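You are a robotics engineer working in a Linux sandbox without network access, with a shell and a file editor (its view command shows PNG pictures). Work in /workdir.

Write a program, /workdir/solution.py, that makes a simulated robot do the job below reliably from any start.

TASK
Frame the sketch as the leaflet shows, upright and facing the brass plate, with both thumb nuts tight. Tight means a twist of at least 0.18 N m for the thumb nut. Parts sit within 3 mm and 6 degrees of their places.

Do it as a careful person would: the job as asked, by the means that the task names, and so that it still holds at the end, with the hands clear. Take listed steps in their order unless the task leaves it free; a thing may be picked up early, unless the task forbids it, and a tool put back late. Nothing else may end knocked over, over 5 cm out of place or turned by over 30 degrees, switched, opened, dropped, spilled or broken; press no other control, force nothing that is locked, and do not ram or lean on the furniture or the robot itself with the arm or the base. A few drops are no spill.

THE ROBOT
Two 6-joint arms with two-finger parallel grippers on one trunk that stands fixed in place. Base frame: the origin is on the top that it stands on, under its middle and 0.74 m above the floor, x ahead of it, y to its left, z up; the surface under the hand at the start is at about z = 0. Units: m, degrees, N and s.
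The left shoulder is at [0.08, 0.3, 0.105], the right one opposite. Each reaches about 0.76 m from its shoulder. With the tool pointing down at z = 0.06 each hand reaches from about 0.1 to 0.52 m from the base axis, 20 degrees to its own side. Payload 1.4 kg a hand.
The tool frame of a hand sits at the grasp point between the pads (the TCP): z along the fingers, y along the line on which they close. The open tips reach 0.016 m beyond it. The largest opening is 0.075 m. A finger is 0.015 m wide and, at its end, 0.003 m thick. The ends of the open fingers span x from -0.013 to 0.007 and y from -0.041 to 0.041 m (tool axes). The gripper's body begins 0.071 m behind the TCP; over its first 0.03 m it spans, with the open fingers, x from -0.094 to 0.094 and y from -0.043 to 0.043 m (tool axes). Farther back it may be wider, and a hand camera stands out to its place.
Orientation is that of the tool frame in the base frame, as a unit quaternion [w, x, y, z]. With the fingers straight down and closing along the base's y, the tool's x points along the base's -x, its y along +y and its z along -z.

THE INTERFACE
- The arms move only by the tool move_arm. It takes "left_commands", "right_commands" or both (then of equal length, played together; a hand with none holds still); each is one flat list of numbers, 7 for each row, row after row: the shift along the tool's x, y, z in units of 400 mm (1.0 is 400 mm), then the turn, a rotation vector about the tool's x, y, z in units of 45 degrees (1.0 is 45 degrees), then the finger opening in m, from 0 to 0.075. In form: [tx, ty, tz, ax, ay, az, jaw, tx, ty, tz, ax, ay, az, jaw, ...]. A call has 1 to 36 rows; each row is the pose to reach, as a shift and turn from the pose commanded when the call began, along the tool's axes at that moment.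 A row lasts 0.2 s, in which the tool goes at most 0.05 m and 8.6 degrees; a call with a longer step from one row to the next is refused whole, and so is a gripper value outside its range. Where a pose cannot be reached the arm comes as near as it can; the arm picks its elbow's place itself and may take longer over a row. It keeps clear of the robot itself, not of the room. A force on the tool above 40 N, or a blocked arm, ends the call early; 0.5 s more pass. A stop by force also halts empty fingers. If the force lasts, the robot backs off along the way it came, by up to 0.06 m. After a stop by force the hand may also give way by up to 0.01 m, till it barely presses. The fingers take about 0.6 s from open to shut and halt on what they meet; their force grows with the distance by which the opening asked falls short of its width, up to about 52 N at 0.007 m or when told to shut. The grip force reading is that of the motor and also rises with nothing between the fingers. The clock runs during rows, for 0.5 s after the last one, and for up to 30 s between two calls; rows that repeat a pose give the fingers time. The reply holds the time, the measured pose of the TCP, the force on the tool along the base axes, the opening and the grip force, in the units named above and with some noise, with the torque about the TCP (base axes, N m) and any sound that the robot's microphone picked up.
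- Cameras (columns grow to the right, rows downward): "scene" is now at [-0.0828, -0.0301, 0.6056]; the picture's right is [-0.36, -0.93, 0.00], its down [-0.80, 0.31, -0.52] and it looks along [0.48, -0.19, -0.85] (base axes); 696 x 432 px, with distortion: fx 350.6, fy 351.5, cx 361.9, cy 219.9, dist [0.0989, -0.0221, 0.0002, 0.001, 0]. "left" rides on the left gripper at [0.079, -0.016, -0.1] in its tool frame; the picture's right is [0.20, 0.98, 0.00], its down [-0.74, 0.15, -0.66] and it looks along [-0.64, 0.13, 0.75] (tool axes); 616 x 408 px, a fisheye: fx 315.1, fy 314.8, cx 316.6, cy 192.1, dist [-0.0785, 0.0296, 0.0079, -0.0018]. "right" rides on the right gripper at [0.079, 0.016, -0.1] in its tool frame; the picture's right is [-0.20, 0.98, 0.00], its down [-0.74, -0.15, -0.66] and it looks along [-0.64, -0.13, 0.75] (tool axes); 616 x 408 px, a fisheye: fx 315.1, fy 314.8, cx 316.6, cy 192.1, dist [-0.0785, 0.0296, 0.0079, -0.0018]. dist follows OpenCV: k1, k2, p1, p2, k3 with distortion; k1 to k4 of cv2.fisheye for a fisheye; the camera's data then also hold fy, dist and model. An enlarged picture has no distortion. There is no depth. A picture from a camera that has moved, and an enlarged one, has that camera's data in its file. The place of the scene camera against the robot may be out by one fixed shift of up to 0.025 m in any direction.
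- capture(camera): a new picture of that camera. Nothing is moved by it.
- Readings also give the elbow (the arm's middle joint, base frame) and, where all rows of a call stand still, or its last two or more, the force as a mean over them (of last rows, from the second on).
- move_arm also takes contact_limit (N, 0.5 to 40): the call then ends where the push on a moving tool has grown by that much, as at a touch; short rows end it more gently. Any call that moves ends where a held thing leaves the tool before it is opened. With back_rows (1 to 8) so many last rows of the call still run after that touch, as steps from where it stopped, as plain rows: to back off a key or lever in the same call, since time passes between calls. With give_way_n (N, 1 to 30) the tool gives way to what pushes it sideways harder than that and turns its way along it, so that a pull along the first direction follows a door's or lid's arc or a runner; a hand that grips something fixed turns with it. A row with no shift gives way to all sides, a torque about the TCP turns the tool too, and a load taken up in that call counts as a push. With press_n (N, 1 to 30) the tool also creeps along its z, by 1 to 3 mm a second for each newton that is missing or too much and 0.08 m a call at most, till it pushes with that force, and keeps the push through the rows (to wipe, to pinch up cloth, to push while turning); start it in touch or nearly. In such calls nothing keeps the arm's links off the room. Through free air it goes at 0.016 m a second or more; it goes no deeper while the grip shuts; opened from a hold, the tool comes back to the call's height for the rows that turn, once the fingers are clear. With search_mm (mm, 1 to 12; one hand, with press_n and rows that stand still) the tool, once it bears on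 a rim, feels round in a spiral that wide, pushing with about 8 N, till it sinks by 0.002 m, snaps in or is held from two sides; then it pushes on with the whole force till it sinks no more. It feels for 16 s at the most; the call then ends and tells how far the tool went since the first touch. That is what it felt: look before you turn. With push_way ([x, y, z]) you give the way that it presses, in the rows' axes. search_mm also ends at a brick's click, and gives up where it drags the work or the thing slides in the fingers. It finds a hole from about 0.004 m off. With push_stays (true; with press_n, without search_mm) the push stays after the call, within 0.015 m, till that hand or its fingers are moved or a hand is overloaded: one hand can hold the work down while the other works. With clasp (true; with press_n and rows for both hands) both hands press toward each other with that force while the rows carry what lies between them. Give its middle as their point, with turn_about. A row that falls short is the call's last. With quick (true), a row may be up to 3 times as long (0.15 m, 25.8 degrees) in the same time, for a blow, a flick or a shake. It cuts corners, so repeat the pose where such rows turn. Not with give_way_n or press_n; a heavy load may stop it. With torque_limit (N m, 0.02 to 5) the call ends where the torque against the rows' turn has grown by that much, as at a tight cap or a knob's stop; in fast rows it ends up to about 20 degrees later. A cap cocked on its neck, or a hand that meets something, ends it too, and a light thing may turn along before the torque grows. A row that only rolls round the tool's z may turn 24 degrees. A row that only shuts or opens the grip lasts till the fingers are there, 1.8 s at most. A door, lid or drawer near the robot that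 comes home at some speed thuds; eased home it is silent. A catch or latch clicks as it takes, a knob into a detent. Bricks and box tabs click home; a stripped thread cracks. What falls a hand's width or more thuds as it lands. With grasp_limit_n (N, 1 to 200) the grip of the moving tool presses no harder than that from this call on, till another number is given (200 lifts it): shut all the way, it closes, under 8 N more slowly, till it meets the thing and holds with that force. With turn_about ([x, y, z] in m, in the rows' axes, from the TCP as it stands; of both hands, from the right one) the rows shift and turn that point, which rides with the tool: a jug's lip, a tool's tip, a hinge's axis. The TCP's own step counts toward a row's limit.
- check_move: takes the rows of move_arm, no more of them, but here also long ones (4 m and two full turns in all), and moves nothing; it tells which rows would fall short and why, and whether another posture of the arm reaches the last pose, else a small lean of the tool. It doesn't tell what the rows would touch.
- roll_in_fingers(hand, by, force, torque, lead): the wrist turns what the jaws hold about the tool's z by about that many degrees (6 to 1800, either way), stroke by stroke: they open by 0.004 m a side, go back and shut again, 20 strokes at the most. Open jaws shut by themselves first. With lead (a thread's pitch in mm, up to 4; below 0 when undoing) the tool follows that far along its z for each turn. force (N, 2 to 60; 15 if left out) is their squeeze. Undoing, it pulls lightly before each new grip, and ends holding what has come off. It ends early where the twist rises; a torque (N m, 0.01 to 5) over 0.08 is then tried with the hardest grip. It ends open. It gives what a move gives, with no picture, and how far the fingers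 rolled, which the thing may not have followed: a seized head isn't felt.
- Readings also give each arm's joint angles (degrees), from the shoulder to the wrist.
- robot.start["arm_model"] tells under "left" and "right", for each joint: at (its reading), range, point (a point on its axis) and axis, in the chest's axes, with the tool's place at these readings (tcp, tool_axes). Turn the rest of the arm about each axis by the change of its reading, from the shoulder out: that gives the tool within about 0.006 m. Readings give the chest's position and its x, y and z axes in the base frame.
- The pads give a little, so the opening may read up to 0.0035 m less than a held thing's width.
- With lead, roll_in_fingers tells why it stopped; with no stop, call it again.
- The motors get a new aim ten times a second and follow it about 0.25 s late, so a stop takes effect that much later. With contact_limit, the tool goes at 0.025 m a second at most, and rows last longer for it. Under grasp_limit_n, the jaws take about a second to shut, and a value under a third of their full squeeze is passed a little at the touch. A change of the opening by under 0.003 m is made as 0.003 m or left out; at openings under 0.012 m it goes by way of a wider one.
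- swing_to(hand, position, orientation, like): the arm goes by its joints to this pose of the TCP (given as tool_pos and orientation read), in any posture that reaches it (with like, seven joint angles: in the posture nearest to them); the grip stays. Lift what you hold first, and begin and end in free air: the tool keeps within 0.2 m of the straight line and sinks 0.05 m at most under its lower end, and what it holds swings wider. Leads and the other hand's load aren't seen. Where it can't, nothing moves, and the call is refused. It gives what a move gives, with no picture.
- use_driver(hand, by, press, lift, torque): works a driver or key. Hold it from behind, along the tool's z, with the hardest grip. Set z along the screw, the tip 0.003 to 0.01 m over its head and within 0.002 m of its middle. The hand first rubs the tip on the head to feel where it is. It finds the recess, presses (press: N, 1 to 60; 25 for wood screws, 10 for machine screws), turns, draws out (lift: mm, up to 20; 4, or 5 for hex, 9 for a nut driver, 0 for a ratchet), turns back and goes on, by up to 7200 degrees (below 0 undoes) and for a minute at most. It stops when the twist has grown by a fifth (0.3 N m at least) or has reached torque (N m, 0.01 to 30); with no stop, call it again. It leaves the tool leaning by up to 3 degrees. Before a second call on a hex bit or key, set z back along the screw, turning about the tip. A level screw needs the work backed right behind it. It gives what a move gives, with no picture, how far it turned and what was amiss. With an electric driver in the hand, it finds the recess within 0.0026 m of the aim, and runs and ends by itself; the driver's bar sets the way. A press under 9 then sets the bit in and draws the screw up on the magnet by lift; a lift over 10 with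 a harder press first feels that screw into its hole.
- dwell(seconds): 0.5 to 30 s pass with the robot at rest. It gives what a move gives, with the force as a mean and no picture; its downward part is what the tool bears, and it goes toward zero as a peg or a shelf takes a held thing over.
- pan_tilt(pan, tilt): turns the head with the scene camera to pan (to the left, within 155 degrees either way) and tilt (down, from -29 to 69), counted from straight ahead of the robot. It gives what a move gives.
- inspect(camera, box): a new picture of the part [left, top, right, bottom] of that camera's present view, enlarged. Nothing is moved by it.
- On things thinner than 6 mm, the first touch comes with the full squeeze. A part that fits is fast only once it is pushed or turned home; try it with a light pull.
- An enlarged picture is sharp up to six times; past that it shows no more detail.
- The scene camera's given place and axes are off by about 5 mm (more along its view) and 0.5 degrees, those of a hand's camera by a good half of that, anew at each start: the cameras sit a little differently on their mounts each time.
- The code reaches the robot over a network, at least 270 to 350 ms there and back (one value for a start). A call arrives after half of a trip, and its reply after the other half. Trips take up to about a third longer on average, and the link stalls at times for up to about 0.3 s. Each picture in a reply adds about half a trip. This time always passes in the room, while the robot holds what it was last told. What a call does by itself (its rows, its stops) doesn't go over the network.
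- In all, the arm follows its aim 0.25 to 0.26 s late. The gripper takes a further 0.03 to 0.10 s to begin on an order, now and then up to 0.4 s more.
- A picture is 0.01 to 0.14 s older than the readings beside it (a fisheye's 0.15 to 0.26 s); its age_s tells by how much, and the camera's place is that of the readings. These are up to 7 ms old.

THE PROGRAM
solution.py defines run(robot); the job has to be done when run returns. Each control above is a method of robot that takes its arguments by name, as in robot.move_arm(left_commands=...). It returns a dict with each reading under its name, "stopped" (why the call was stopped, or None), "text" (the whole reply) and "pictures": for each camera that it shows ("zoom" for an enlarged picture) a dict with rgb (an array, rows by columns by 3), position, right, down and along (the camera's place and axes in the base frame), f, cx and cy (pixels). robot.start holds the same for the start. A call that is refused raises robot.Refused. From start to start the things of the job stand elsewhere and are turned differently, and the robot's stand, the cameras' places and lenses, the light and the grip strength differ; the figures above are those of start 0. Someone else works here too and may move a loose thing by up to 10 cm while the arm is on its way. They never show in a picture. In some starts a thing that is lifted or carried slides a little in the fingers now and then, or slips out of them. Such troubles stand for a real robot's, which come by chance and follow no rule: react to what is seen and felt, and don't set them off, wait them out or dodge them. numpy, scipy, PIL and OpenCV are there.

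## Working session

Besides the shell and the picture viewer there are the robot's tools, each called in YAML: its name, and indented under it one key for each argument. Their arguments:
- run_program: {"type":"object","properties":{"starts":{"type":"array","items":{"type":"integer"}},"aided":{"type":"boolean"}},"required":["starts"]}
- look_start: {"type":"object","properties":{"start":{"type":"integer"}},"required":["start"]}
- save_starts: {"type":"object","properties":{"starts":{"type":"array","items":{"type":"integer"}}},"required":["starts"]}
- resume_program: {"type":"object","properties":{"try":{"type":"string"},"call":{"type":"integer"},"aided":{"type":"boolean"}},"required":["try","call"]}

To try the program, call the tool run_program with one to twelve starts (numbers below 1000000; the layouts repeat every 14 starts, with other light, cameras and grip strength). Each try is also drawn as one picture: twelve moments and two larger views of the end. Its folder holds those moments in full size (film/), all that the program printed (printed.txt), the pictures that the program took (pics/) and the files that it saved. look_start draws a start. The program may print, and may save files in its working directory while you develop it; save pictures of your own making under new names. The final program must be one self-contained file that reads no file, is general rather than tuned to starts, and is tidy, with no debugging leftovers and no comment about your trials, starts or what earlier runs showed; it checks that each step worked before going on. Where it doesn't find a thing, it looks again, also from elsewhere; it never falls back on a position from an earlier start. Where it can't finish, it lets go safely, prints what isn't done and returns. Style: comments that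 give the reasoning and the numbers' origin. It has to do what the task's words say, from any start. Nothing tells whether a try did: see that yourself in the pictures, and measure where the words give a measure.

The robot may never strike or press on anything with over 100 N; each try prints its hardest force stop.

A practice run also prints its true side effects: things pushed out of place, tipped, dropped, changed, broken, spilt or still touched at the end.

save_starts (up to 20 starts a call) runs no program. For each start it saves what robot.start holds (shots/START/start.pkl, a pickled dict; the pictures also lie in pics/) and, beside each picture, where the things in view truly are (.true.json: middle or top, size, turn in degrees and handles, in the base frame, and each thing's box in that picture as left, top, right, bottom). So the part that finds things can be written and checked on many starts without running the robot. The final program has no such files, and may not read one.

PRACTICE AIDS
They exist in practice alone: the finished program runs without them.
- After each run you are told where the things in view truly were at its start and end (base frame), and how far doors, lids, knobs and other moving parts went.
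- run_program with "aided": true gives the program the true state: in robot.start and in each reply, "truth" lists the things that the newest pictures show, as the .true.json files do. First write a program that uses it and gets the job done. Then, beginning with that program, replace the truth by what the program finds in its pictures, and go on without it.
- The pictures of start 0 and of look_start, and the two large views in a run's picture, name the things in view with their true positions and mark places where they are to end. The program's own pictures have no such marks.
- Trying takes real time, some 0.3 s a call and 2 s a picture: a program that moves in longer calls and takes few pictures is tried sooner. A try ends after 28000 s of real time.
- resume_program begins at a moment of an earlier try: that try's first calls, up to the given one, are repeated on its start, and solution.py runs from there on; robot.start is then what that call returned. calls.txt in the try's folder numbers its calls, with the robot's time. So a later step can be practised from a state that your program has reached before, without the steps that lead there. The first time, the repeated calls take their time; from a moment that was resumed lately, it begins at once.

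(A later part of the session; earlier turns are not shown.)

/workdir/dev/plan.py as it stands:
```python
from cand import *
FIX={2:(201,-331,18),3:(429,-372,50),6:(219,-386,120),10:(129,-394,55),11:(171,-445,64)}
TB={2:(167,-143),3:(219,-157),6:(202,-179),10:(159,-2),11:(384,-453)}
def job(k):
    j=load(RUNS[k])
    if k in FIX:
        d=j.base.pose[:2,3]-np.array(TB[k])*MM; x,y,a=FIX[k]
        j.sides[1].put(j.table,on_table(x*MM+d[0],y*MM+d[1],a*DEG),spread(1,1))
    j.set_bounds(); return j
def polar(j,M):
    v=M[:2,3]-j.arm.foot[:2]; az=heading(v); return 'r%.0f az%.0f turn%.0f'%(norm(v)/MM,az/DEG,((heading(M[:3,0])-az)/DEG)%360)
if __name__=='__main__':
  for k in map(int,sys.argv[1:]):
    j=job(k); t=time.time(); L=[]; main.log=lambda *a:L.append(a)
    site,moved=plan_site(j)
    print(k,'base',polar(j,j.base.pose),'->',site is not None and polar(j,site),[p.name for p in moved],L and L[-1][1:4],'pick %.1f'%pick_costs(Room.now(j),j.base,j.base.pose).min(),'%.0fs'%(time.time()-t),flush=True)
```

View /tmp/a.png

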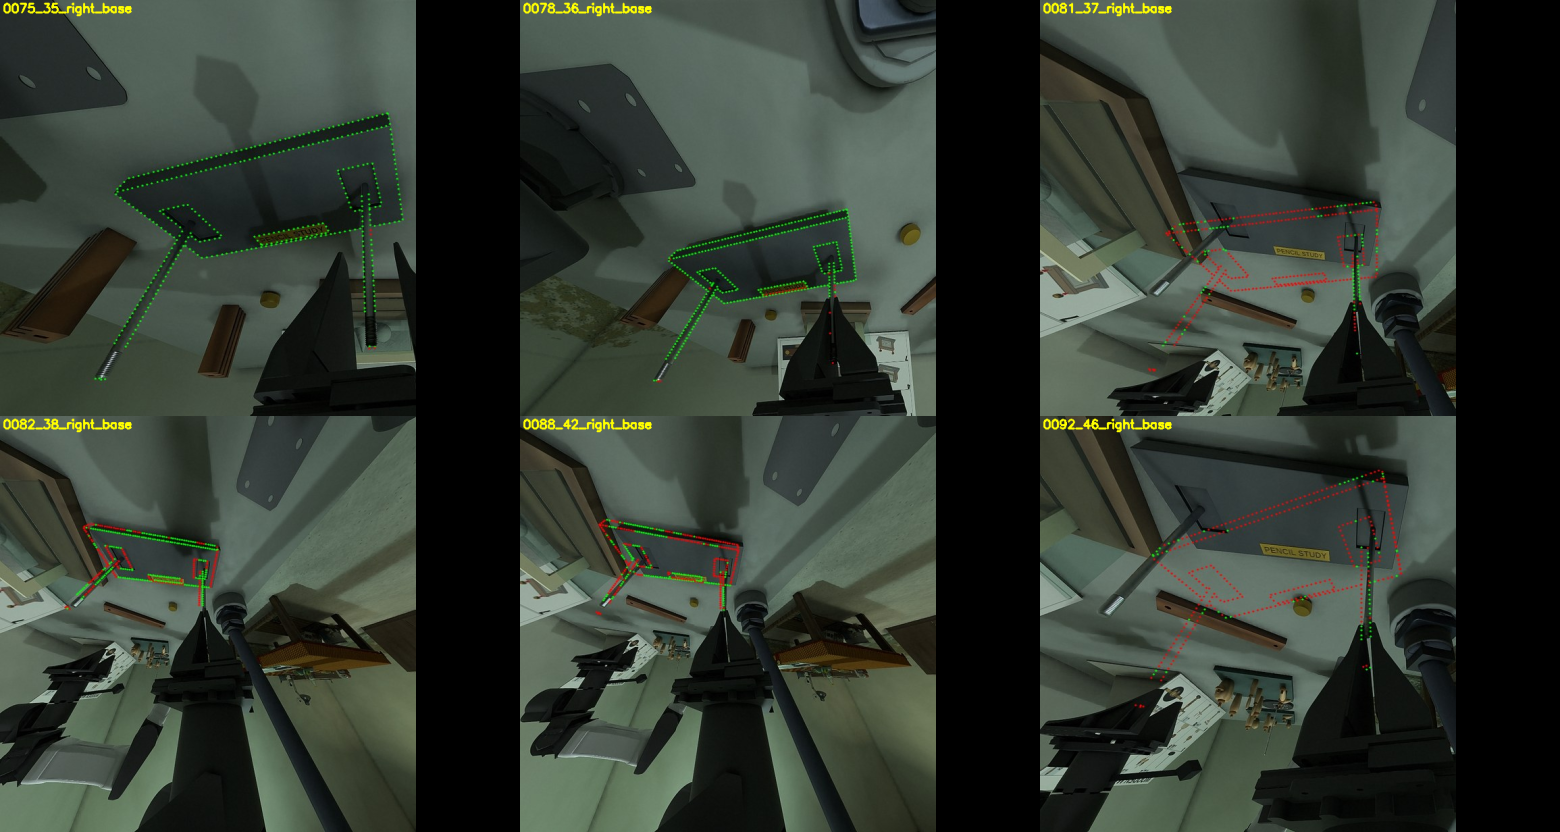

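```bash
cd /workdir; dev/f 056_start142 108 400 260 | grep -v "WIDER" | grep -v "see right base False" | grep -v "see scene" | head -40; cat runs/056_start142/printed.txt | tail -20; cat dev/harness.py
```

```text
[131 330s] TROUBLE the base isn't in the fingers as it was
[155 365s] TROUBLE the base isn't in the fingers as it was
[179 402s] TROUBLE the base isn't in the fingers as it was
[203 441s] TROUBLE the base isn't in the fingers as it was
[227 478s] TROUBLE the base isn't in the fingers as it was
[227 478s] UNFINISHED too many setbacks
[233 485s]    see right base True n390 q0.36 s33 c0.95 [  3.9  23.8 -59.3] [ -0.4   0.5 -19.8]
[238 499s] move_arm | stopped in row 18 (right hand): the held thing left the tool; the comm [0.2886, -0.3316, 0.225] | right joints allow a turn about the tool's z of: [120.0, -130.0] ; stops so far: 1, the hardest at 41 N ; stopped in row 18 (right hand): th
[244 504s] RSS 286
"""dev wrapper: logs to log.txt, saves overlays, checkpoints"""
import sys,pickle,time,os,traceback
sys.path.insert(0,'/workdir/dev')
import main; from main import *; from dbg import overlay
np.set_printoptions(suppress=True,linewidth=200,precision=2)
class St: calls=0; t0=time.time(); pics=0; truth={}; f=None; n=0; sim=0
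def log(*a):
    if St.f is None: St.f=open('log.txt','a')
    print('[%d %.0fs]'%(St.calls,time.time()-St.t0),*a,file=St.f,flush=True)
main.log=log; main.print=lambda *a:None
class Rob:
    def __init__(s,r): s.r=r; s.start=r.start; s.Refused=r.Refused
    def __getattr__(s,n):
        if n.startswith('__') or n=='r': raise AttributeError(n)
        def f(**k):
            o=getattr(s.r,n)(**k); St.calls+=1
            if o.get('truth'): St.truth=o['truth']
            if n not in('capture','inspect','check_move'):
                t=o['text']
                if o.get('stopped') or n not in('move_arm',) or 'sound' in t or 'out of reach' in t or 'hear' in t: log(n,'|',str(o.get('stopped'))[:70],o['right_tool_pos'],'|',' ; '.join(l for l in t.split('\n') if not l.startswith(('left_','right_','chest','head','time')))[:400])
            return o
        return f
    def __reduce__(s): return (int,())
def fmt(M):
    d=unstep(M); return '%s %s'%(np.round(d[:3]/MM,1),np.round(d[3:]/DEG,1))
main.fmt=fmt
def save(m,tag):
    os.makedirs('ov',exist_ok=True); St.n+=1
    cv2.imwrite('ov/%04d_%02d_%s.jpg'%(St.calls,St.n%100,tag.replace(' ','')),overlay(m)[:,:,::-1],[1,88])
_bm=main.best_match; _me=Scene.measure; _cf=Scene.confirm
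def bm(p,sh,M,S,h):
    m=_bm(p,sh,M,S,h); St.m=m; St.M=M; St.h=h
    if m is not None: St.all.append(m)
    with open('cases.pkl','ab') as f: pickle.dump(dict(call=St.calls,lens={k:v for k,v in p.data.items() if k!='rgb'},colour=p.camera.table_colour,name=St.name,M=M,S=S,cells=[c.cell_contents for c in h.__closure__]),f)
    return m
St.all=[]; main.best_match=bm
def me(s,pic,part):
    St.all=[]; St.name=part.name; r=_me(s,pic,part); m=St.m
    if len(St.all)>1: log('   WIDER',pic.camera.name,part.name,['q%.2f n%d'%(a.quality,len(a.points)) for a in St.all])
    if m is None: log('   see',pic.camera.name,part.name,'-')
    else: log('   see',pic.camera.name,part.name,r,'n%d q%.2f s%.0f c%.2f'%(len(m.points),m.quality,m.surprise,m.colour_share(St.h)),fmt(inv(St.M)@m.M)); save(m,pic.camera.name+'_'+part.name)
    return r
def cf(s,part,spot,rest,cam):
    St.all=[]; St.name=part.name; r=_cf(s,part,spot,rest,cam); A=sorted(St.all,key=lambda m:-m.explained(.55 if part in s.nuts else .4)*(1+m.marks_seen()))
    log('  confirm',cam.name,part.name,r,fmt(spot),'rests',len(rest),' '.join('e%.0f/q%.2f/s%.0f/c%.2f'%(m.explained(.55 if part in s.nuts else .4),m.quality,m.surprise,m.colour_share(St.h)) for m in A[:4]))
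    if A: save(A[0],'cf_'+cam.name+'_'+part.name)
    return r
Scene.measure=me; Scene.confirm=cf
def checkpoint(job,name):
    with open('ck_%d_%s.pkl'%(St.calls,name),'wb') as f: pickle.dump((St.calls,job),f)
    log('CHECKPOINT',name)
main.checkpoint=checkpoint
def restore(path,robot):
    St.calls,job=pickle.load(open(path,'rb')); r=Rob(robot)
    job.robot=job.arm.robot=job.idle_arm.robot=r
    return job
def report(job):
    for p in job.loose+job.sheets:
        if p.found: M=p.pose; log('   at',p.name,np.round(apply(M,[p.shape.size*EZ/2])[0]/MM,1),'yaw %.1f'%(heading(M[:3,0])/DEG),'up',np.round(M[2,:3],2))
        else: log('   MISSING',p.name)
    t=job.arm.tool; x=job.belief.x; log('   cal',x[t.offset]/DEG,x[t.sag]/DEG,x[t.foot]/spread(1,1),x[job.arm.camera.block]/spread(1,1),x[job.head.block]/spread(1,1))
def refresh(job):
    """give a restored job the present shapes and grips"""
    class R: start=pickle.load(open('/workdir/shots/0/start.pkl','rb'))
    new=type(job)(R)
    for a,b in zip(job.loose+job.sheets,new.loose+new.sheets):
        for k,v in b.__dict__.items():
            if k in('shape','grips','lift','mass','rock') or k not in a.__dict__: setattr(a,k,v)
    for a,b in((job,new),(job.arm,new.arm),(job.idle_arm,new.arm)):
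        for k,v in b.__dict__.items():
            if k not in a.__dict__: setattr(a,k,v)
    return job
_rs=restore
def restore(path,robot):
    j=_rs(path,robot); j.__class__=getattr(main,'Framer',Handler); return refresh(j)
def drive(robot,ck=None,upto=99,pre=None):
    if ck: j=restore('/workdir/runs/'+ck,robot)
    else:
        j=Framer(Rob(robot)); j.begin(); j.done=0; report(j); checkpoint(j,'survey')
    if pre: pre(j)
    try:
        for i,(name,*st) in enumerate(j.steps()):
            if j.done<=i<upto:
                log('STEP',name); j.attempt(*st); j.done=i+1; checkpoint(j,'s%d'%j.done)
        log('DONE')
    except Unfinished as e: log('UNFINISHED',e)
    except Exception: log('CRASH',traceback.format_exc())
    if upto==99:
        try: j.withdraw()
        except Exception: log('CRASH',traceback.format_exc())
    return j
```

```bash
cd /workdir; grep -h "left the tool\|isn't in the fingers" runs/04[5-9]*/log.txt runs/05*/log.txt | grep TROUBLE | wc -l; for d in runs/04[4-9]* runs/05*; do if [ -f $d/log.txt ]; then awk -v d=$d '/STEP/{st=$4" "$5" "$6} /width/{w=$4} /left the tool/ && /move_arm/ {match($0,/\[[-0-9.]+, [-0-9.]+, [-0-9.]+\]/); print d, $1, st, w, substr($0,RSTART,RLENGTH), $8}' $d/log.txt; fi; done
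```

```text
19
runs/048_start105 [346 top rail  0.0347  11
runs/048_start107 [73 base   0.0051  9
runs/048_start107 [184 second side  0.0352  26
runs/051_start107 [46 base   0.035  10
runs/051_start107 [323 pane   0.0018  8
runs/051_start117 [616 second thumb nut 0.0248  31
runs/051_start117 [656 second thumb nut 0.0242  11
runs/053_start125 [357 first thumb nut 0.0245 [0.2809, -0.2731, 0.064] 11
runs/053_start125 [605 second thumb nut 0.024 [0.2002, -0.3431, 0.0628] 14
runs/053_start131 [165 first side  0.0351 [0.3303, -0.296, 0.1391] 15
runs/056_start135 [63 base   0.0049 [0.038, -0.5059, 0.1534] 14
runs/056_start135 [362 top rail  0.035 [0.2123, -0.0807, 0.1644] 8
runs/056_start138 [39 base   0.0351 [0.2978, -0.3126, 0.1748] 36
runs/056_start142 [238 base   0.0051 [0.2886, -0.3316, 0.225] 18
```

```bash
cd /workdir; sed -n '/^class Part/,$p' src/30_belief*; sed -n '130,200p' src/20_shapes*; sed -n '/^class Overview/,/^class Match/p' src/40_pictures*; grep -n "^def \|^class " src/10* src/30* src/40*
```

```text
class Part(Node):
    """lift is the fingers' last stretch down to it, and its first way up."""

    def __init__(self, belief, name, shape, grips=(), lift=0.04, mass=0.04):
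        super().__init__(belief)
        self.name, self.shape, self.grips, self.lift, self.mass = name, shape, grips, lift, mass
        self.turns = 0.0   # of a nut on its rod

    @property
    def found(self):
        return self.parent is not None and (not isinstance(self.parent, Part) or self.parent.found)

    @property
    def heavy(self):
        return self.mass > 0.2

    def rest(self, M):
        """The pose M, moved over the table's origin."""
        return shift(*-apply(M, self.shape.middle)[:2]) @ M

    def slide(self, mm, degrees):
        """It may have moved that far over the table."""
        self.loosen(spread((mm, mm, 0.1), (0.05, 0.05, degrees)), pose(self.pose[:3, :3].T, self.shape.middle))

    def corners(self):
        return apply(self.pose, np.vstack([box_corners(*box) for box in self.shape.hull]))
    shape.set_size(24, 36, 102)
    shape.turn_symmetry = 1
    shape.twins.append(shift(z=102 * MM) @ spin(0, np.pi))
    lying = spin(1, 90 * DEG) @ shift(z=-51 * MM)
    shape.rests.append([shift(z=z * MM) @ spin(0, roll * DEG) @ lying for roll, z in ((90, 18), (0, 12), (180, 12))])
    shape.rectangle(-0.65, 6.65, -3.65, 3.65, 102)
    shape.rectangle(-0.65, 6.65, -3.65, 3.65, 0, -EZ)
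    shape.fill((-5, -18, 0), (12, 18, 102))
    for y0, y1 in ((-18, -13.45), (-8.95, -2.25), (2.25, 8.95), (13.45, 18)):
        shape.fill((-12, y0, 0), (-4, y1, 102))
    return shape


def rail_shape():
    shape = Shape("wood")
    shape.block(184, 36, 14)
    shape.fill((-92, -18, 0), (92, 18, 14))
    shape.twins.append(spin(2, np.pi))
    for x in (-79, 79):
        shape.circle(x, 4, 14)
        shape.circle(x, 4, 0, -EZ)
    return shape


def rack_shape():
    shape = Shape("wood")
    shape.block(160, 110, 24)
    shape.fill((-80, -55, 0), (80, 55, 24))
    for y in (-40, 0, 40):
        shape.rectangle(-71.5, 71.5, y - 2.4, y + 2.4, 24)
    return shape


def sheet_shape(colour, window=False):
    shape = Shape(colour)
    shape.block(140, 2.9, 96)
    strips = [(-70, 70, 0, 96)]
    if window:
        strips = [(-70, -50, 0, 96), (50, 70, 0, 96), (-70, 70, 0, 14), (-70, 70, 82, 96)]
        for side in (-1, 1):
            shape.line_loop([(x, side * 1.45, z) for x, z in ((-50, 14), (50, 14), (50, 82), (-50, 82))], side * EY)
    for x0, x1, z0, z1 in strips:
        shape.fill((x0, -1.45, z0), (x1, 1.45, z1))
    return shape


def nut_shape():
    """A cap nut: a knurl with a narrower collar under it, in which the hole opens."""
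    shape = Shape("brass")
    shape.set_size(26, 26, 18)
    shape.turn_symmetry = 360
    shape.twins = list(spin(2, np.arange(0, 360, 15) * DEG))
    on_edge, upside_down = shift(z=13 * MM) @ spin(1, 90 * DEG) @ shift(z=-9 * MM), shift(z=18 * MM) @ spin(1, np.pi)
    shape.rests[0] += [on_edge, upside_down]
    shape.circle(0, 11.1, 18, rim=True)
    shape.circle(0, 12.95, 5, -EZ, rim=True)
    shape.circle(0, 9.1, 0, -EZ, rim=True)
    shape.circle(0, 4.5, 0, -EZ)
    shape.rounds += [(0, 12.95, 5, 16), (0, 9.1, 0, 5)]
    for x, y in ((9, 9), (11.7, 5), (5, 11.7)):
        shape.fill((-x, -y, 5), (x, y, 16))
        shape.fill((-0.7 * x, -0.7 * y, 0), (0.7 * x, 0.7 * y, 18))
    return shape
class Overview(Lens):
    """What is kept of a whole picture to search it later: its colours, the arm's posture,
    and which pixels the robot's balls (in the camera's axes) leave free."""

    def __init__(self, picture, q, balls):
        super().__init__(picture.data)
        self.camera, self.colours, self.q = picture.camera, picture.colours, q
        self.free = np.ones(self.size[::-1], np.float32)
        for ball in balls[balls[:, 2] > 0.2 * norm(balls[:, :3])]:
            uv = project(self.data, ball[:3])
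            rim = project(self.data, ball[:3] + 1.1 * ball[3] * np.vstack([np.eye(3), -np.eye(3)]))
            cv2.circle(self.free, uv.astype(int).tolist(), int(min(np.percentile(norm(rim - uv), 70) + 3, 200)), 0, -1)


def behind_boxes(points, eye, boxes):
    """Whether the line from each point to the eye passes through a box; a box doesn't hide its own edges."""
    rays = eye - points
    rays[abs(rays) < 1e-9] = 1e-9
    hidden = np.zeros(len(points), bool)
    for lo, hi in boxes:
        a, b = (lo + 0.2 * MM - points) / rays, (hi - 0.2 * MM - points) / rays
        enter, leave = np.minimum(a, b).max(1), np.maximum(a, b).min(1)
        hidden |= (leave > np.maximum(enter, 0)) & (enter < 1)
    return hidden


def behind_balls(points, eye, balls):
    rays, centres = points - eye, balls[:, :3] - eye
    length = norm(rays)[:, None]
    along = np.clip(rays @ centres.T / length, 0, length)
    return ((centres ** 2).sum(1) - 2 * along * (rays @ centres.T / length) + along ** 2 < balls[:, 3] ** 2).any(1)


# ---------------------------------------------------------------- matching a shape to a picture

class Match:
src/10_geometry.py:8:def pose(R=np.eye(3), p=(0, 0, 0)):
src/10_geometry.py:14:def shift(x=0.0, y=0.0, z=0.0):
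src/10_geometry.py:18:def spin(axis, angle):
src/10_geometry.py:29:def inv(M):
src/10_geometry.py:37:def apply(M, points):
src/10_geometry.py:43:def step(d):
src/10_geometry.py:48:def unstep(M):
src/10_geometry.py:52:def between(A, B, fractions):
src/10_geometry.py:57:def adjoint(M):
src/10_geometry.py:65:def on_table(x, y, yaw):
src/10_geometry.py:69:def heading(v):
src/10_geometry.py:73:def norm(v):
src/10_geometry.py:77:def box_corners(lo, hi):
src/10_geometry.py:94:def link_frames(hand, q):
src/10_geometry.py:103:def forward(hand, q):
src/10_geometry.py:107:def inverse(hand, M):
src/10_geometry.py:124:def range_left(q):
src/10_geometry.py:129:def joint_axes(frames):
src/10_geometry.py:133:def joint_twists(frames):
src/10_geometry.py:139:def gravity_load(frames):
src/30_belief.py:6:def spread(shift_mm, turn_deg):
src/30_belief.py:11:class Belief:
src/30_belief.py:45:def relation(node, viewer):
src/30_belief.py:51:class Node:
src/30_belief.py:98:class Tool(Node):
src/30_belief.py:144:class Part(Node):
src/40_pictures.py:3:def project(lens, P):
src/40_pictures.py:23:def given_pose(data):
src/40_pictures.py:28:class Lens:
src/40_pictures.py:53:class Picture(Lens):
src/40_pictures.py:118:class Overview(Lens):
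src/40_pictures.py:132:def behind_boxes(points, eye, boxes):
src/40_pictures.py:144:def behind_balls(points, eye, balls):
src/40_pictures.py:153:class Match:
src/40_pictures.py:283:def best_match(picture, shape, M, doubt, hidden):
```

```bash
cd /workdir; sed -n '/^class Node/,/^class Tool/p' src/30_belief*; sed -n '/^class Picture/,/^class Overview/p;/^class Match/,$p' src/40_pictures*; cat dev/ed.py; cat dev/dry.py | head -80
```

```text
class Node:
    """Something that rides on a parent node. The table is the node without a parent."""

    def __init__(self, belief, parent=None, local=np.eye(4), sigmas=np.zeros(6)):
        self.belief, self.parent, self.local = belief, parent, local
        self.block = belief.add(sigmas)

    def locate(self):
        if self.parent is None:
            return np.eye(4), np.zeros((6, len(self.belief.x)))
        M, J = self.parent.locate()
        M = M @ self.local @ step(self.belief.x[self.block])
        J[:, self.block] += adjoint(M)
        return M, J

    @property
    def pose(self):
        return self.locate()[0]

    def seen_from(self, viewer):
        return inv(viewer.pose) @ self.pose

    def doubt(self, viewer):
        """Covariance of the pose relative to the viewer, along the node's own axes."""
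        H = relation(self, viewer)[1]
        return H @ self.belief.P @ H.T

    def put(self, parent, local, sigmas=np.zeros(6)):
        """Starts anew from a guess."""
        self.parent, self.local = parent, local
        self.belief.fade(self.block, 0.0, sigmas)

    def hand_to(self, parent, twin=np.eye(4)):
        """Rides on that parent from now on, without moving. A twin gives a symmetric part other axes."""
        belief = self.belief
        M, H = relation(self, parent)
        self.parent, self.local, H = parent, M @ twin, adjoint(inv(twin)) @ H
        belief.x[self.block] = 0
        belief.P[self.block] = H @ belief.P
        belief.P[:, self.block] = belief.P @ H.T

    def loosen(self, sigmas, axes=np.eye(4)):
        """It may have moved by that much, along axes that are given in its own."""
        root = adjoint(axes) * sigmas
        self.belief.P[self.block, self.block] += root @ root.T


class Tool(Node):
class Picture(Lens):
    """Colours are logarithms, so that neither the light's strength nor its cast matters."""

    def __init__(self, data, camera):
        super().__init__(data)
        self.camera = camera
        self.plain = cv2.GaussianBlur(data["rgb"].astype(np.float32), (0, 0), 0.6)
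        self.log = np.log(self.plain + 8)
        red, green, blue = cv2.split(self.log)
        # Hue counts double, since shadows hardly change it.
        self.channels = cv2.merge([(red + green + blue) / 3, 2 * (red - green), 1.2 * (green - blue)])
        smooth = cv2.GaussianBlur(self.channels, (0, 0), 1.0)
        self.gradient = [cv2.Sobel(smooth, -1, *order) / 8 for order in ((1, 0), (0, 1))]
        self.grain = max(float(np.median(norm(self.gradient[0][::4, ::4]))), 0.002)

    def colours(self):
        """For each material, how much each pixel looks like it (0 to 1), judged against the bare table."""
        red, green, blue = cv2.split(cv2.GaussianBlur(self.log, (0, 0), 0.6) - self.camera.table_colour)
        redness, yellowness = red - green, green - blue

        def ramp(value, start, end):
            return np.clip((value - start) / (end - start), 0, 1)

        golden = ramp(yellowness - 1.3 * np.maximum(redness, 0.1), 0.1, 0.3)
        return {"brass": golden * ramp(redness, 0.02, 0.08),
                "wood": ramp(redness, 0.07, 0.14) * (1 - golden),
                "slate": ramp(yellowness, -0.01, -0.05) * ramp(green, -0.1, -0.25) * ramp(abs(redness), 0.12, 0.07)}

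    def edge_distances(self):
        """For eight directions of the normal, each pixel's distance to such an edge."""
        gx, gy = self.gradient
        xx, yy, xy = (np.einsum("ijk,ijk->ij", a, b) for a, b in ((gx, gx), (gy, gy), (gx, gy)))
        strength = np.sqrt(np.hypot(xx - yy, 2 * xy))
        direction = np.arctan2(2 * xy, xx - yy) / 2 / np.pi * 8
        edge = (strength > 3.5 * self.grain) & (strength > 0.7 * cv2.dilate(strength, np.ones((3, 3))))
        off = [~(edge & (abs((direction - k + 4) % 8 - 4) < 0.9)) for k in range(8)]
        return np.array([cv2.distanceTransform(mask.astype(np.uint8), cv2.DIST_L2, 3) for mask in off])

    def nearest_edges(self, uv, normals, reach):
        """Offset along each normal to the likeliest edge within reach, and a weight for its strength."""
        offsets, rows = np.arange(-reach - 5, reach + 5.01, 0.5), np.arange(len(uv))

        def slopes(image):
            profile = 0
            for along in (-3, -1.5, 0, 1.5, 3):
                start = uv + along * normals[:, ::-1] * (1, -1)
                line = (start[:, None] + offsets[:, None] * normals[:, None]).astype(np.float32)
                profile = profile + cv2.remap(image, line, None, cv2.INTER_LINEAR, borderMode=cv2.BORDER_REPLICATE)
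            return norm(gaussian_filter1d(profile / 5, 1.6, axis=1, order=1)) * 2

        slope = slopes(self.channels) / self.grain
        peak = (slope >= np.roll(slope, 1, 1)) & (slope > np.roll(slope, -1, 1)) & (abs(offsets) <= reach)
        best = (peak * np.minimum(slope, 8 + slope / 8) * np.exp(-(offsets / reach) ** 2)).argmax(1)
        weight = np.clip((slope[rows, best] - 1.5) / 2.5, 0, 1) * peak[rows, best]
        # The logarithm draws a blurred edge toward its dark side; its true place shows in the plain values.
        slope, best = slopes(self.plain), np.clip(best, 5, len(offsets) - 6)
        for _ in range(3):
            best = best + np.argmax([slope[rows, best + k] for k in (-1, 0, 1)], 0) - 1
        before, here, after = (slope[rows, best + k] for k in (-1, 0, 1))
        between_samples = (before - after) / np.minimum(before - 2 * here + after, -1e-6) / 4
        return offsets[best] + np.clip(between_samples, -0.25, 0.25), weight


class Overview(Lens):
class Match:
    """Lays a part's edges on a picture. M is the part's pose in the camera's axes;
    hidden(points in the camera's axes) tells what other things cover."""

    def __init__(self, picture, shape, M, hidden):
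        self.picture, self.shape, self.M = picture, shape, M
        eye = inv(M)[:3, 3]
        samples = shape.edges_from(eye)
        samples = samples[picture.shows(M, samples[:, :3])]
        per_mm = norm(self.runs(samples))
        spacing = np.clip(per_mm.sum() / 400, 2.5, 8)
        samples = samples[np.diff(np.cumsum(per_mm) // spacing, prepend=0) > 0]
        covered = behind_boxes(samples[:, :3], eye, shape.boxes) | hidden(apply(M, samples[:, :3]))
        self.samples = samples[~covered]
        self.points = self.samples[:, :3]
        self.lengths = np.maximum(norm(self.runs(self.samples)), spacing)
        # Edges that fall nearly on one line in the picture share one vote.
        uv, normals = picture.pixels(M, self.points), self.normals()
        apart = uv[:, None] - uv
        across = abs(np.einsum("ijk,ik->ij", apart, normals))
        along = np.maximum(1 - norm(apart) / 10, 0) * (across < 2.5) * (abs(normals @ normals.T) > 0.9)
        self.votes = (along * (self.samples[:, 12, None] == self.samples[:, 12])).sum(1) / np.maximum(along.sum(1), 1e-9)

    @staticmethod
    def all_in_view(shape, M):
        points = shape.edges_from(inv(M)[:3, 3])[:, :3]
        return points[~behind_boxes(points, inv(M)[:3, 3], shape.boxes)]

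    def runs(self, samples):
        ends = [self.picture.pixels(self.M, samples[:, :3] + k * MM * samples[:, 3:6]) for k in (-0.5, 0.5)]
        return ends[1] - ends[0]

    def normals(self):
        runs = self.runs(self.samples)
        return runs[:, ::-1] * (-1, 1) / (norm(runs)[:, None] + 1e-9)

    def guesses(self, doubt, hidden, count=4):
        """A few likely poses: random tries within the doubt, narrowed round by round about the best."""
        picture, rng = self.picture, np.random.default_rng(0)
        chosen = np.unique(np.linspace(0, len(self.points) - 1, 160).astype(int))
        inner = self.inner_points(hidden)
        points = np.vstack([self.points[chosen], inner])
        direction = np.rint(heading(self.normals()[chosen]) / np.pi * 8).astype(int) % 8
        root = np.linalg.cholesky(doubt + 1e-12 * np.eye(6))
        slopes = picture.slopes(self.M, points) @ root
        variances, modes = np.linalg.eigh(np.einsum("nij,nik->jk", slopes, slopes) / len(points))
        sizes = np.sqrt(np.maximum(variances, 1e-6))       # pixels moved by one standard deviation
        if sizes.max() < 1:
            return [self.M]
        start, slopes = picture.pixels(self.M, points), (slopes @ modes).reshape(-1, 6)
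        tries, tolerance, n = rng.normal(size=(2500, 6)) * 1.4, max(sizes.max() / 3, 1.2), len(chosen)
        while True:
            uv = start + (tries @ slopes.T).reshape(len(tries), -1, 2)
            inside = ((uv > 0) & (uv < picture.size)).all(-1)
            u, v = np.moveaxis(np.clip(np.rint(uv[:, :n]), 0, picture.size - 1).astype(int), -1, 0)
            near = 1 / (1 + (picture.edge_distances[direction, v, u] / tolerance) ** 2)
            merit = np.average(np.where(inside[:, :n], near, 0.35), 1, self.votes[chosen]) - 0.003 * (tries ** 2).sum(1)
            if len(inner):
                coloured = picture.lookup(picture.colours[self.shape.colour], uv[:, n:])
                merit += 0.7 * np.where(inside[:, n:], coloured, 0.6).mean(1)
            last, best = tolerance < 1.5, []
            order = tries[np.argsort(-merit)[:600]]
            while len(order) and len(best) < (count if last else 25):
                best.append(order[0])
                order = order[norm((order - order[0]) * sizes) > (2.5 if last else 0.8 * tolerance)]
            if last:
                return [self.M @ step(root @ modes @ z) for z in best]
            tolerance /= 1.8
            jitter = rng.normal(size=(50, len(best), 6)) * np.minimum(1.2 * tolerance / sizes, 0.6)
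            jitter[0] = 0
            tries = (np.array(best) + jitter).reshape(-1, 6)

    def inner_points(self, hidden):
        """Points within the part that should show its colour."""
        if self.shape.colour is None:
            return np.zeros((0, 3))
        lo, hi = self.shape.boxes[0]
        points = lo + (hi - lo) * np.random.default_rng(0).uniform(0.05, 0.95, (60, 3))
        return points[self.picture.shows(self.M, points) & ~hidden(apply(self.M, points))]

    def colour_share(self, hidden):
        uv = self.picture.pixels(self.M, self.inner_points(hidden))
        return self.picture.lookup(self.picture.colours[self.shape.colour], uv).mean() if len(uv) > 5 else 1.0

    def marks_seen(self):
        if len(self.shape.brass_marks) == 0:
            return 0.0
        uv = self.picture.pixels(self.M, self.shape.brass_marks)
        return self.picture.lookup(self.picture.colours["brass"], uv).mean()

    def convinces(self, hidden):
        """Long edges still fit a part that has moved along them, so the edges across each axis have to fit too."""
        across = self.votes[:, None] * (1 - self.samples[:, 3:6] ** 2)
        pinned = (across.sum(0) < 12) | (self.fits @ across > 0.2 * across.sum(0))
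        return pinned.all() and self.quality + 0.5 * min(self.colour_share(hidden), 0.4) > 0.65 and self.surprise < 45

    def refine(self, expected, doubt):
        """Gauss-Newton on the distances to the nearest edges, with the expected pose as a prior."""
        firmness = np.linalg.inv(doubt + 1e-12 * np.eye(6))
        edge = np.unique(self.samples[:, 12], return_inverse=True)[1]
        # Bevels and contact shadows put a whole edge off by about 0.15 mm, however many samples it has.
        bias = 0.25 + 0.15 * MM * self.picture.data["f"] / norm(apply(self.M, self.points))
        for reach in (5, 4, 3, 2.5):
            uv, self.normal = self.picture.pixels(self.M, self.points), self.normals()
            offset, strength = self.picture.nearest_edges(uv, self.normal, reach)
            self.target = uv + offset[:, None] * self.normal
            for _ in range(2):
                fits = self.votes ** 2 * strength / (1 + (self.distances(self.M) / (bias + reach / 8)) ** 2) ** 2
                self.weight = np.sqrt(fits / (0.5 + np.bincount(edge, fits)[edge] * bias ** 2 / 2))
                residuals, slopes = self.misfit(self.M)
                pull = firmness @ unstep(inv(expected) @ self.M)
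                self.M = self.M @ step(-np.linalg.solve(slopes.T @ slopes + firmness, slopes.T @ residuals + pull))
        moved = unstep(inv(expected) @ self.M)
        self.surprise = moved @ firmness @ moved
        self.fits = strength * np.exp(-0.5 * (self.distances(self.M) / (bias + 0.5)) ** 2)
        self.quality = np.average(self.fits, weights=self.votes)
        return self

    def explained(self, by_chance):
        """Pixels of edge found, less the share that a wrong pose would find too."""
        return ((self.fits - by_chance) * self.votes * self.lengths).sum()

    def distances(self, M):
        return ((self.picture.pixels(M, self.points) - self.target) * self.normal).sum(1)

    def misfit(self, M):
        slopes = np.einsum("ni,nij->nj", self.normal, self.picture.slopes(M, self.points))
        return self.weight * self.distances(M), self.weight[:, None] * slopes


def best_match(picture, shape, M, doubt, hidden):
    """The best fit near the expected pose M, or None if too little of the part is in view."""
    first = Match(picture, shape, M, hidden)
    if len(first.points) < 12:
        return None
    matches = [Match(picture, shape, guess, hidden) for guess in first.guesses(doubt, hidden)]
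    matches = [match.refine(M, doubt) for match in matches if len(match.points) >= 12]
    return max(matches, key=lambda match: match.quality - 0.004 * match.surprise, default=None)
def sub(f,a,b,n=1):
    f='/workdir/src/'+f if '/' not in f else f
    import glob; f=glob.glob(f+'*')[0]
    s=open(f).read(); assert s.count(a)>=1,(f,a); assert s.count(a)==n or n==0,('count',s.count(a),a); open(f,'w').write(s.replace(a,b))
def cut(f,a,b,new):
    """replace from start of a up to (not incl.) b; b=None -> end"""
    import glob; f=glob.glob('/workdir/src/'+f+'*')[0]
    s=open(f).read(); i=s.index(a); k=len(s) if b is None else s.index(b,i+1); open(f,'w').write(s[:i]+new+s[k:])
"""dry run of the whole plan: ideal arm, no pictures"""
from plan import *
class F: w=0.0245; turned=0; rows=0; gap=1; out=[]; j=None
def play(s,path,**o):
    path=np.array(path); F.rows+=len(path)
    if len(path)>1 and range_left(path).min()<-2*DEG: F.out.append('RANGE%.0f'%(range_left(path).min()/DEG))
    if s.jaw==0 and s.load is None: F.turned+=abs(path[-1][5]-s.q[5])
    s.tool.q=path[-1].copy(); s.aim=s.q+s.trim-s.give(s.q); s.width=max(s.jaw,F.w if s.jaw==0 else 0)
    s.reply=dict(right_torque=[0,0,0.3 if F.turned>38 else 0],right_grasp_force=0,right_contact_force=0)
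Arm.play=play; Arm.settle=lambda s,q,joints=6:play(s,[q]*36)
Arm.would_reach=lambda s,poses,jaw:Room(F.j,{},-0.004).clearance(s.tool.readings_for(np.array(poses)),jaw,table=1).min()>0
def look(s,cam,part,*o):
    n=len(s.in_view(cam,part))
    if part is s.arm.load: F.vis[cam.name]=min(F.vis.get(cam.name,1e9),n)
    return True if n>=25 else None
Scene.confirm=lambda *a:True
Scene.look=look; Handler.take_stock=lambda s:None
_take=Handler.take
def take(s,part,carry):
    F.w=carry.grip.width; F.out.append('take %s c%.1f l%.0f'%(part.name,carry.cost,np.arctan2(carry.grip.pose[0,2],-carry.grip.pose[2,2])/DEG)); _take(s,part,carry)
Handler.take=take
_sd=Handler.set_down
def sd(s,goal): F.out.append('down '+polar(s,goal)+' up%.0f'%goal[2,2]); _sd(s,goal)
Handler.set_down=sd
def lg(*a):
    if a[0]=='stroke': F.out.append('stroke %.0f'%a[1]); F.turned=0; F.w=.0245
    if a[0]=='TROUBLE': F.out.append('TROUBLE '+str(a[1]))
main.log=lg; main.print=lambda *a:None
def run(j,k):
    F.j=j; F.rows=0; t=time.time(); res=[]
    for name,*st in j.steps():
        F.out=[]; F.vis={}
        try: j.attempt(*st)
        except Unfinished as e: res.append('[%s: %s !!!%s]'%(name,', '.join(F.out[:6]),e)); break
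        res.append('[%s%s]'%(', '.join(F.out).replace('take ','').replace('thumb ','').replace('top ',''),' v%d'%F.vis['scene'] if F.vis.get('scene',999)<60 else ''))
    print(k,' '.join(res),'rows',F.rows,'%.0fs'%(time.time()-t),flush=True)
if __name__=='__main__':
  for k in map(int,sys.argv[1:]):
    try: run(job(k),k)
    except Exception: print(k,F.out,traceback.format_exc()[-700:])
```

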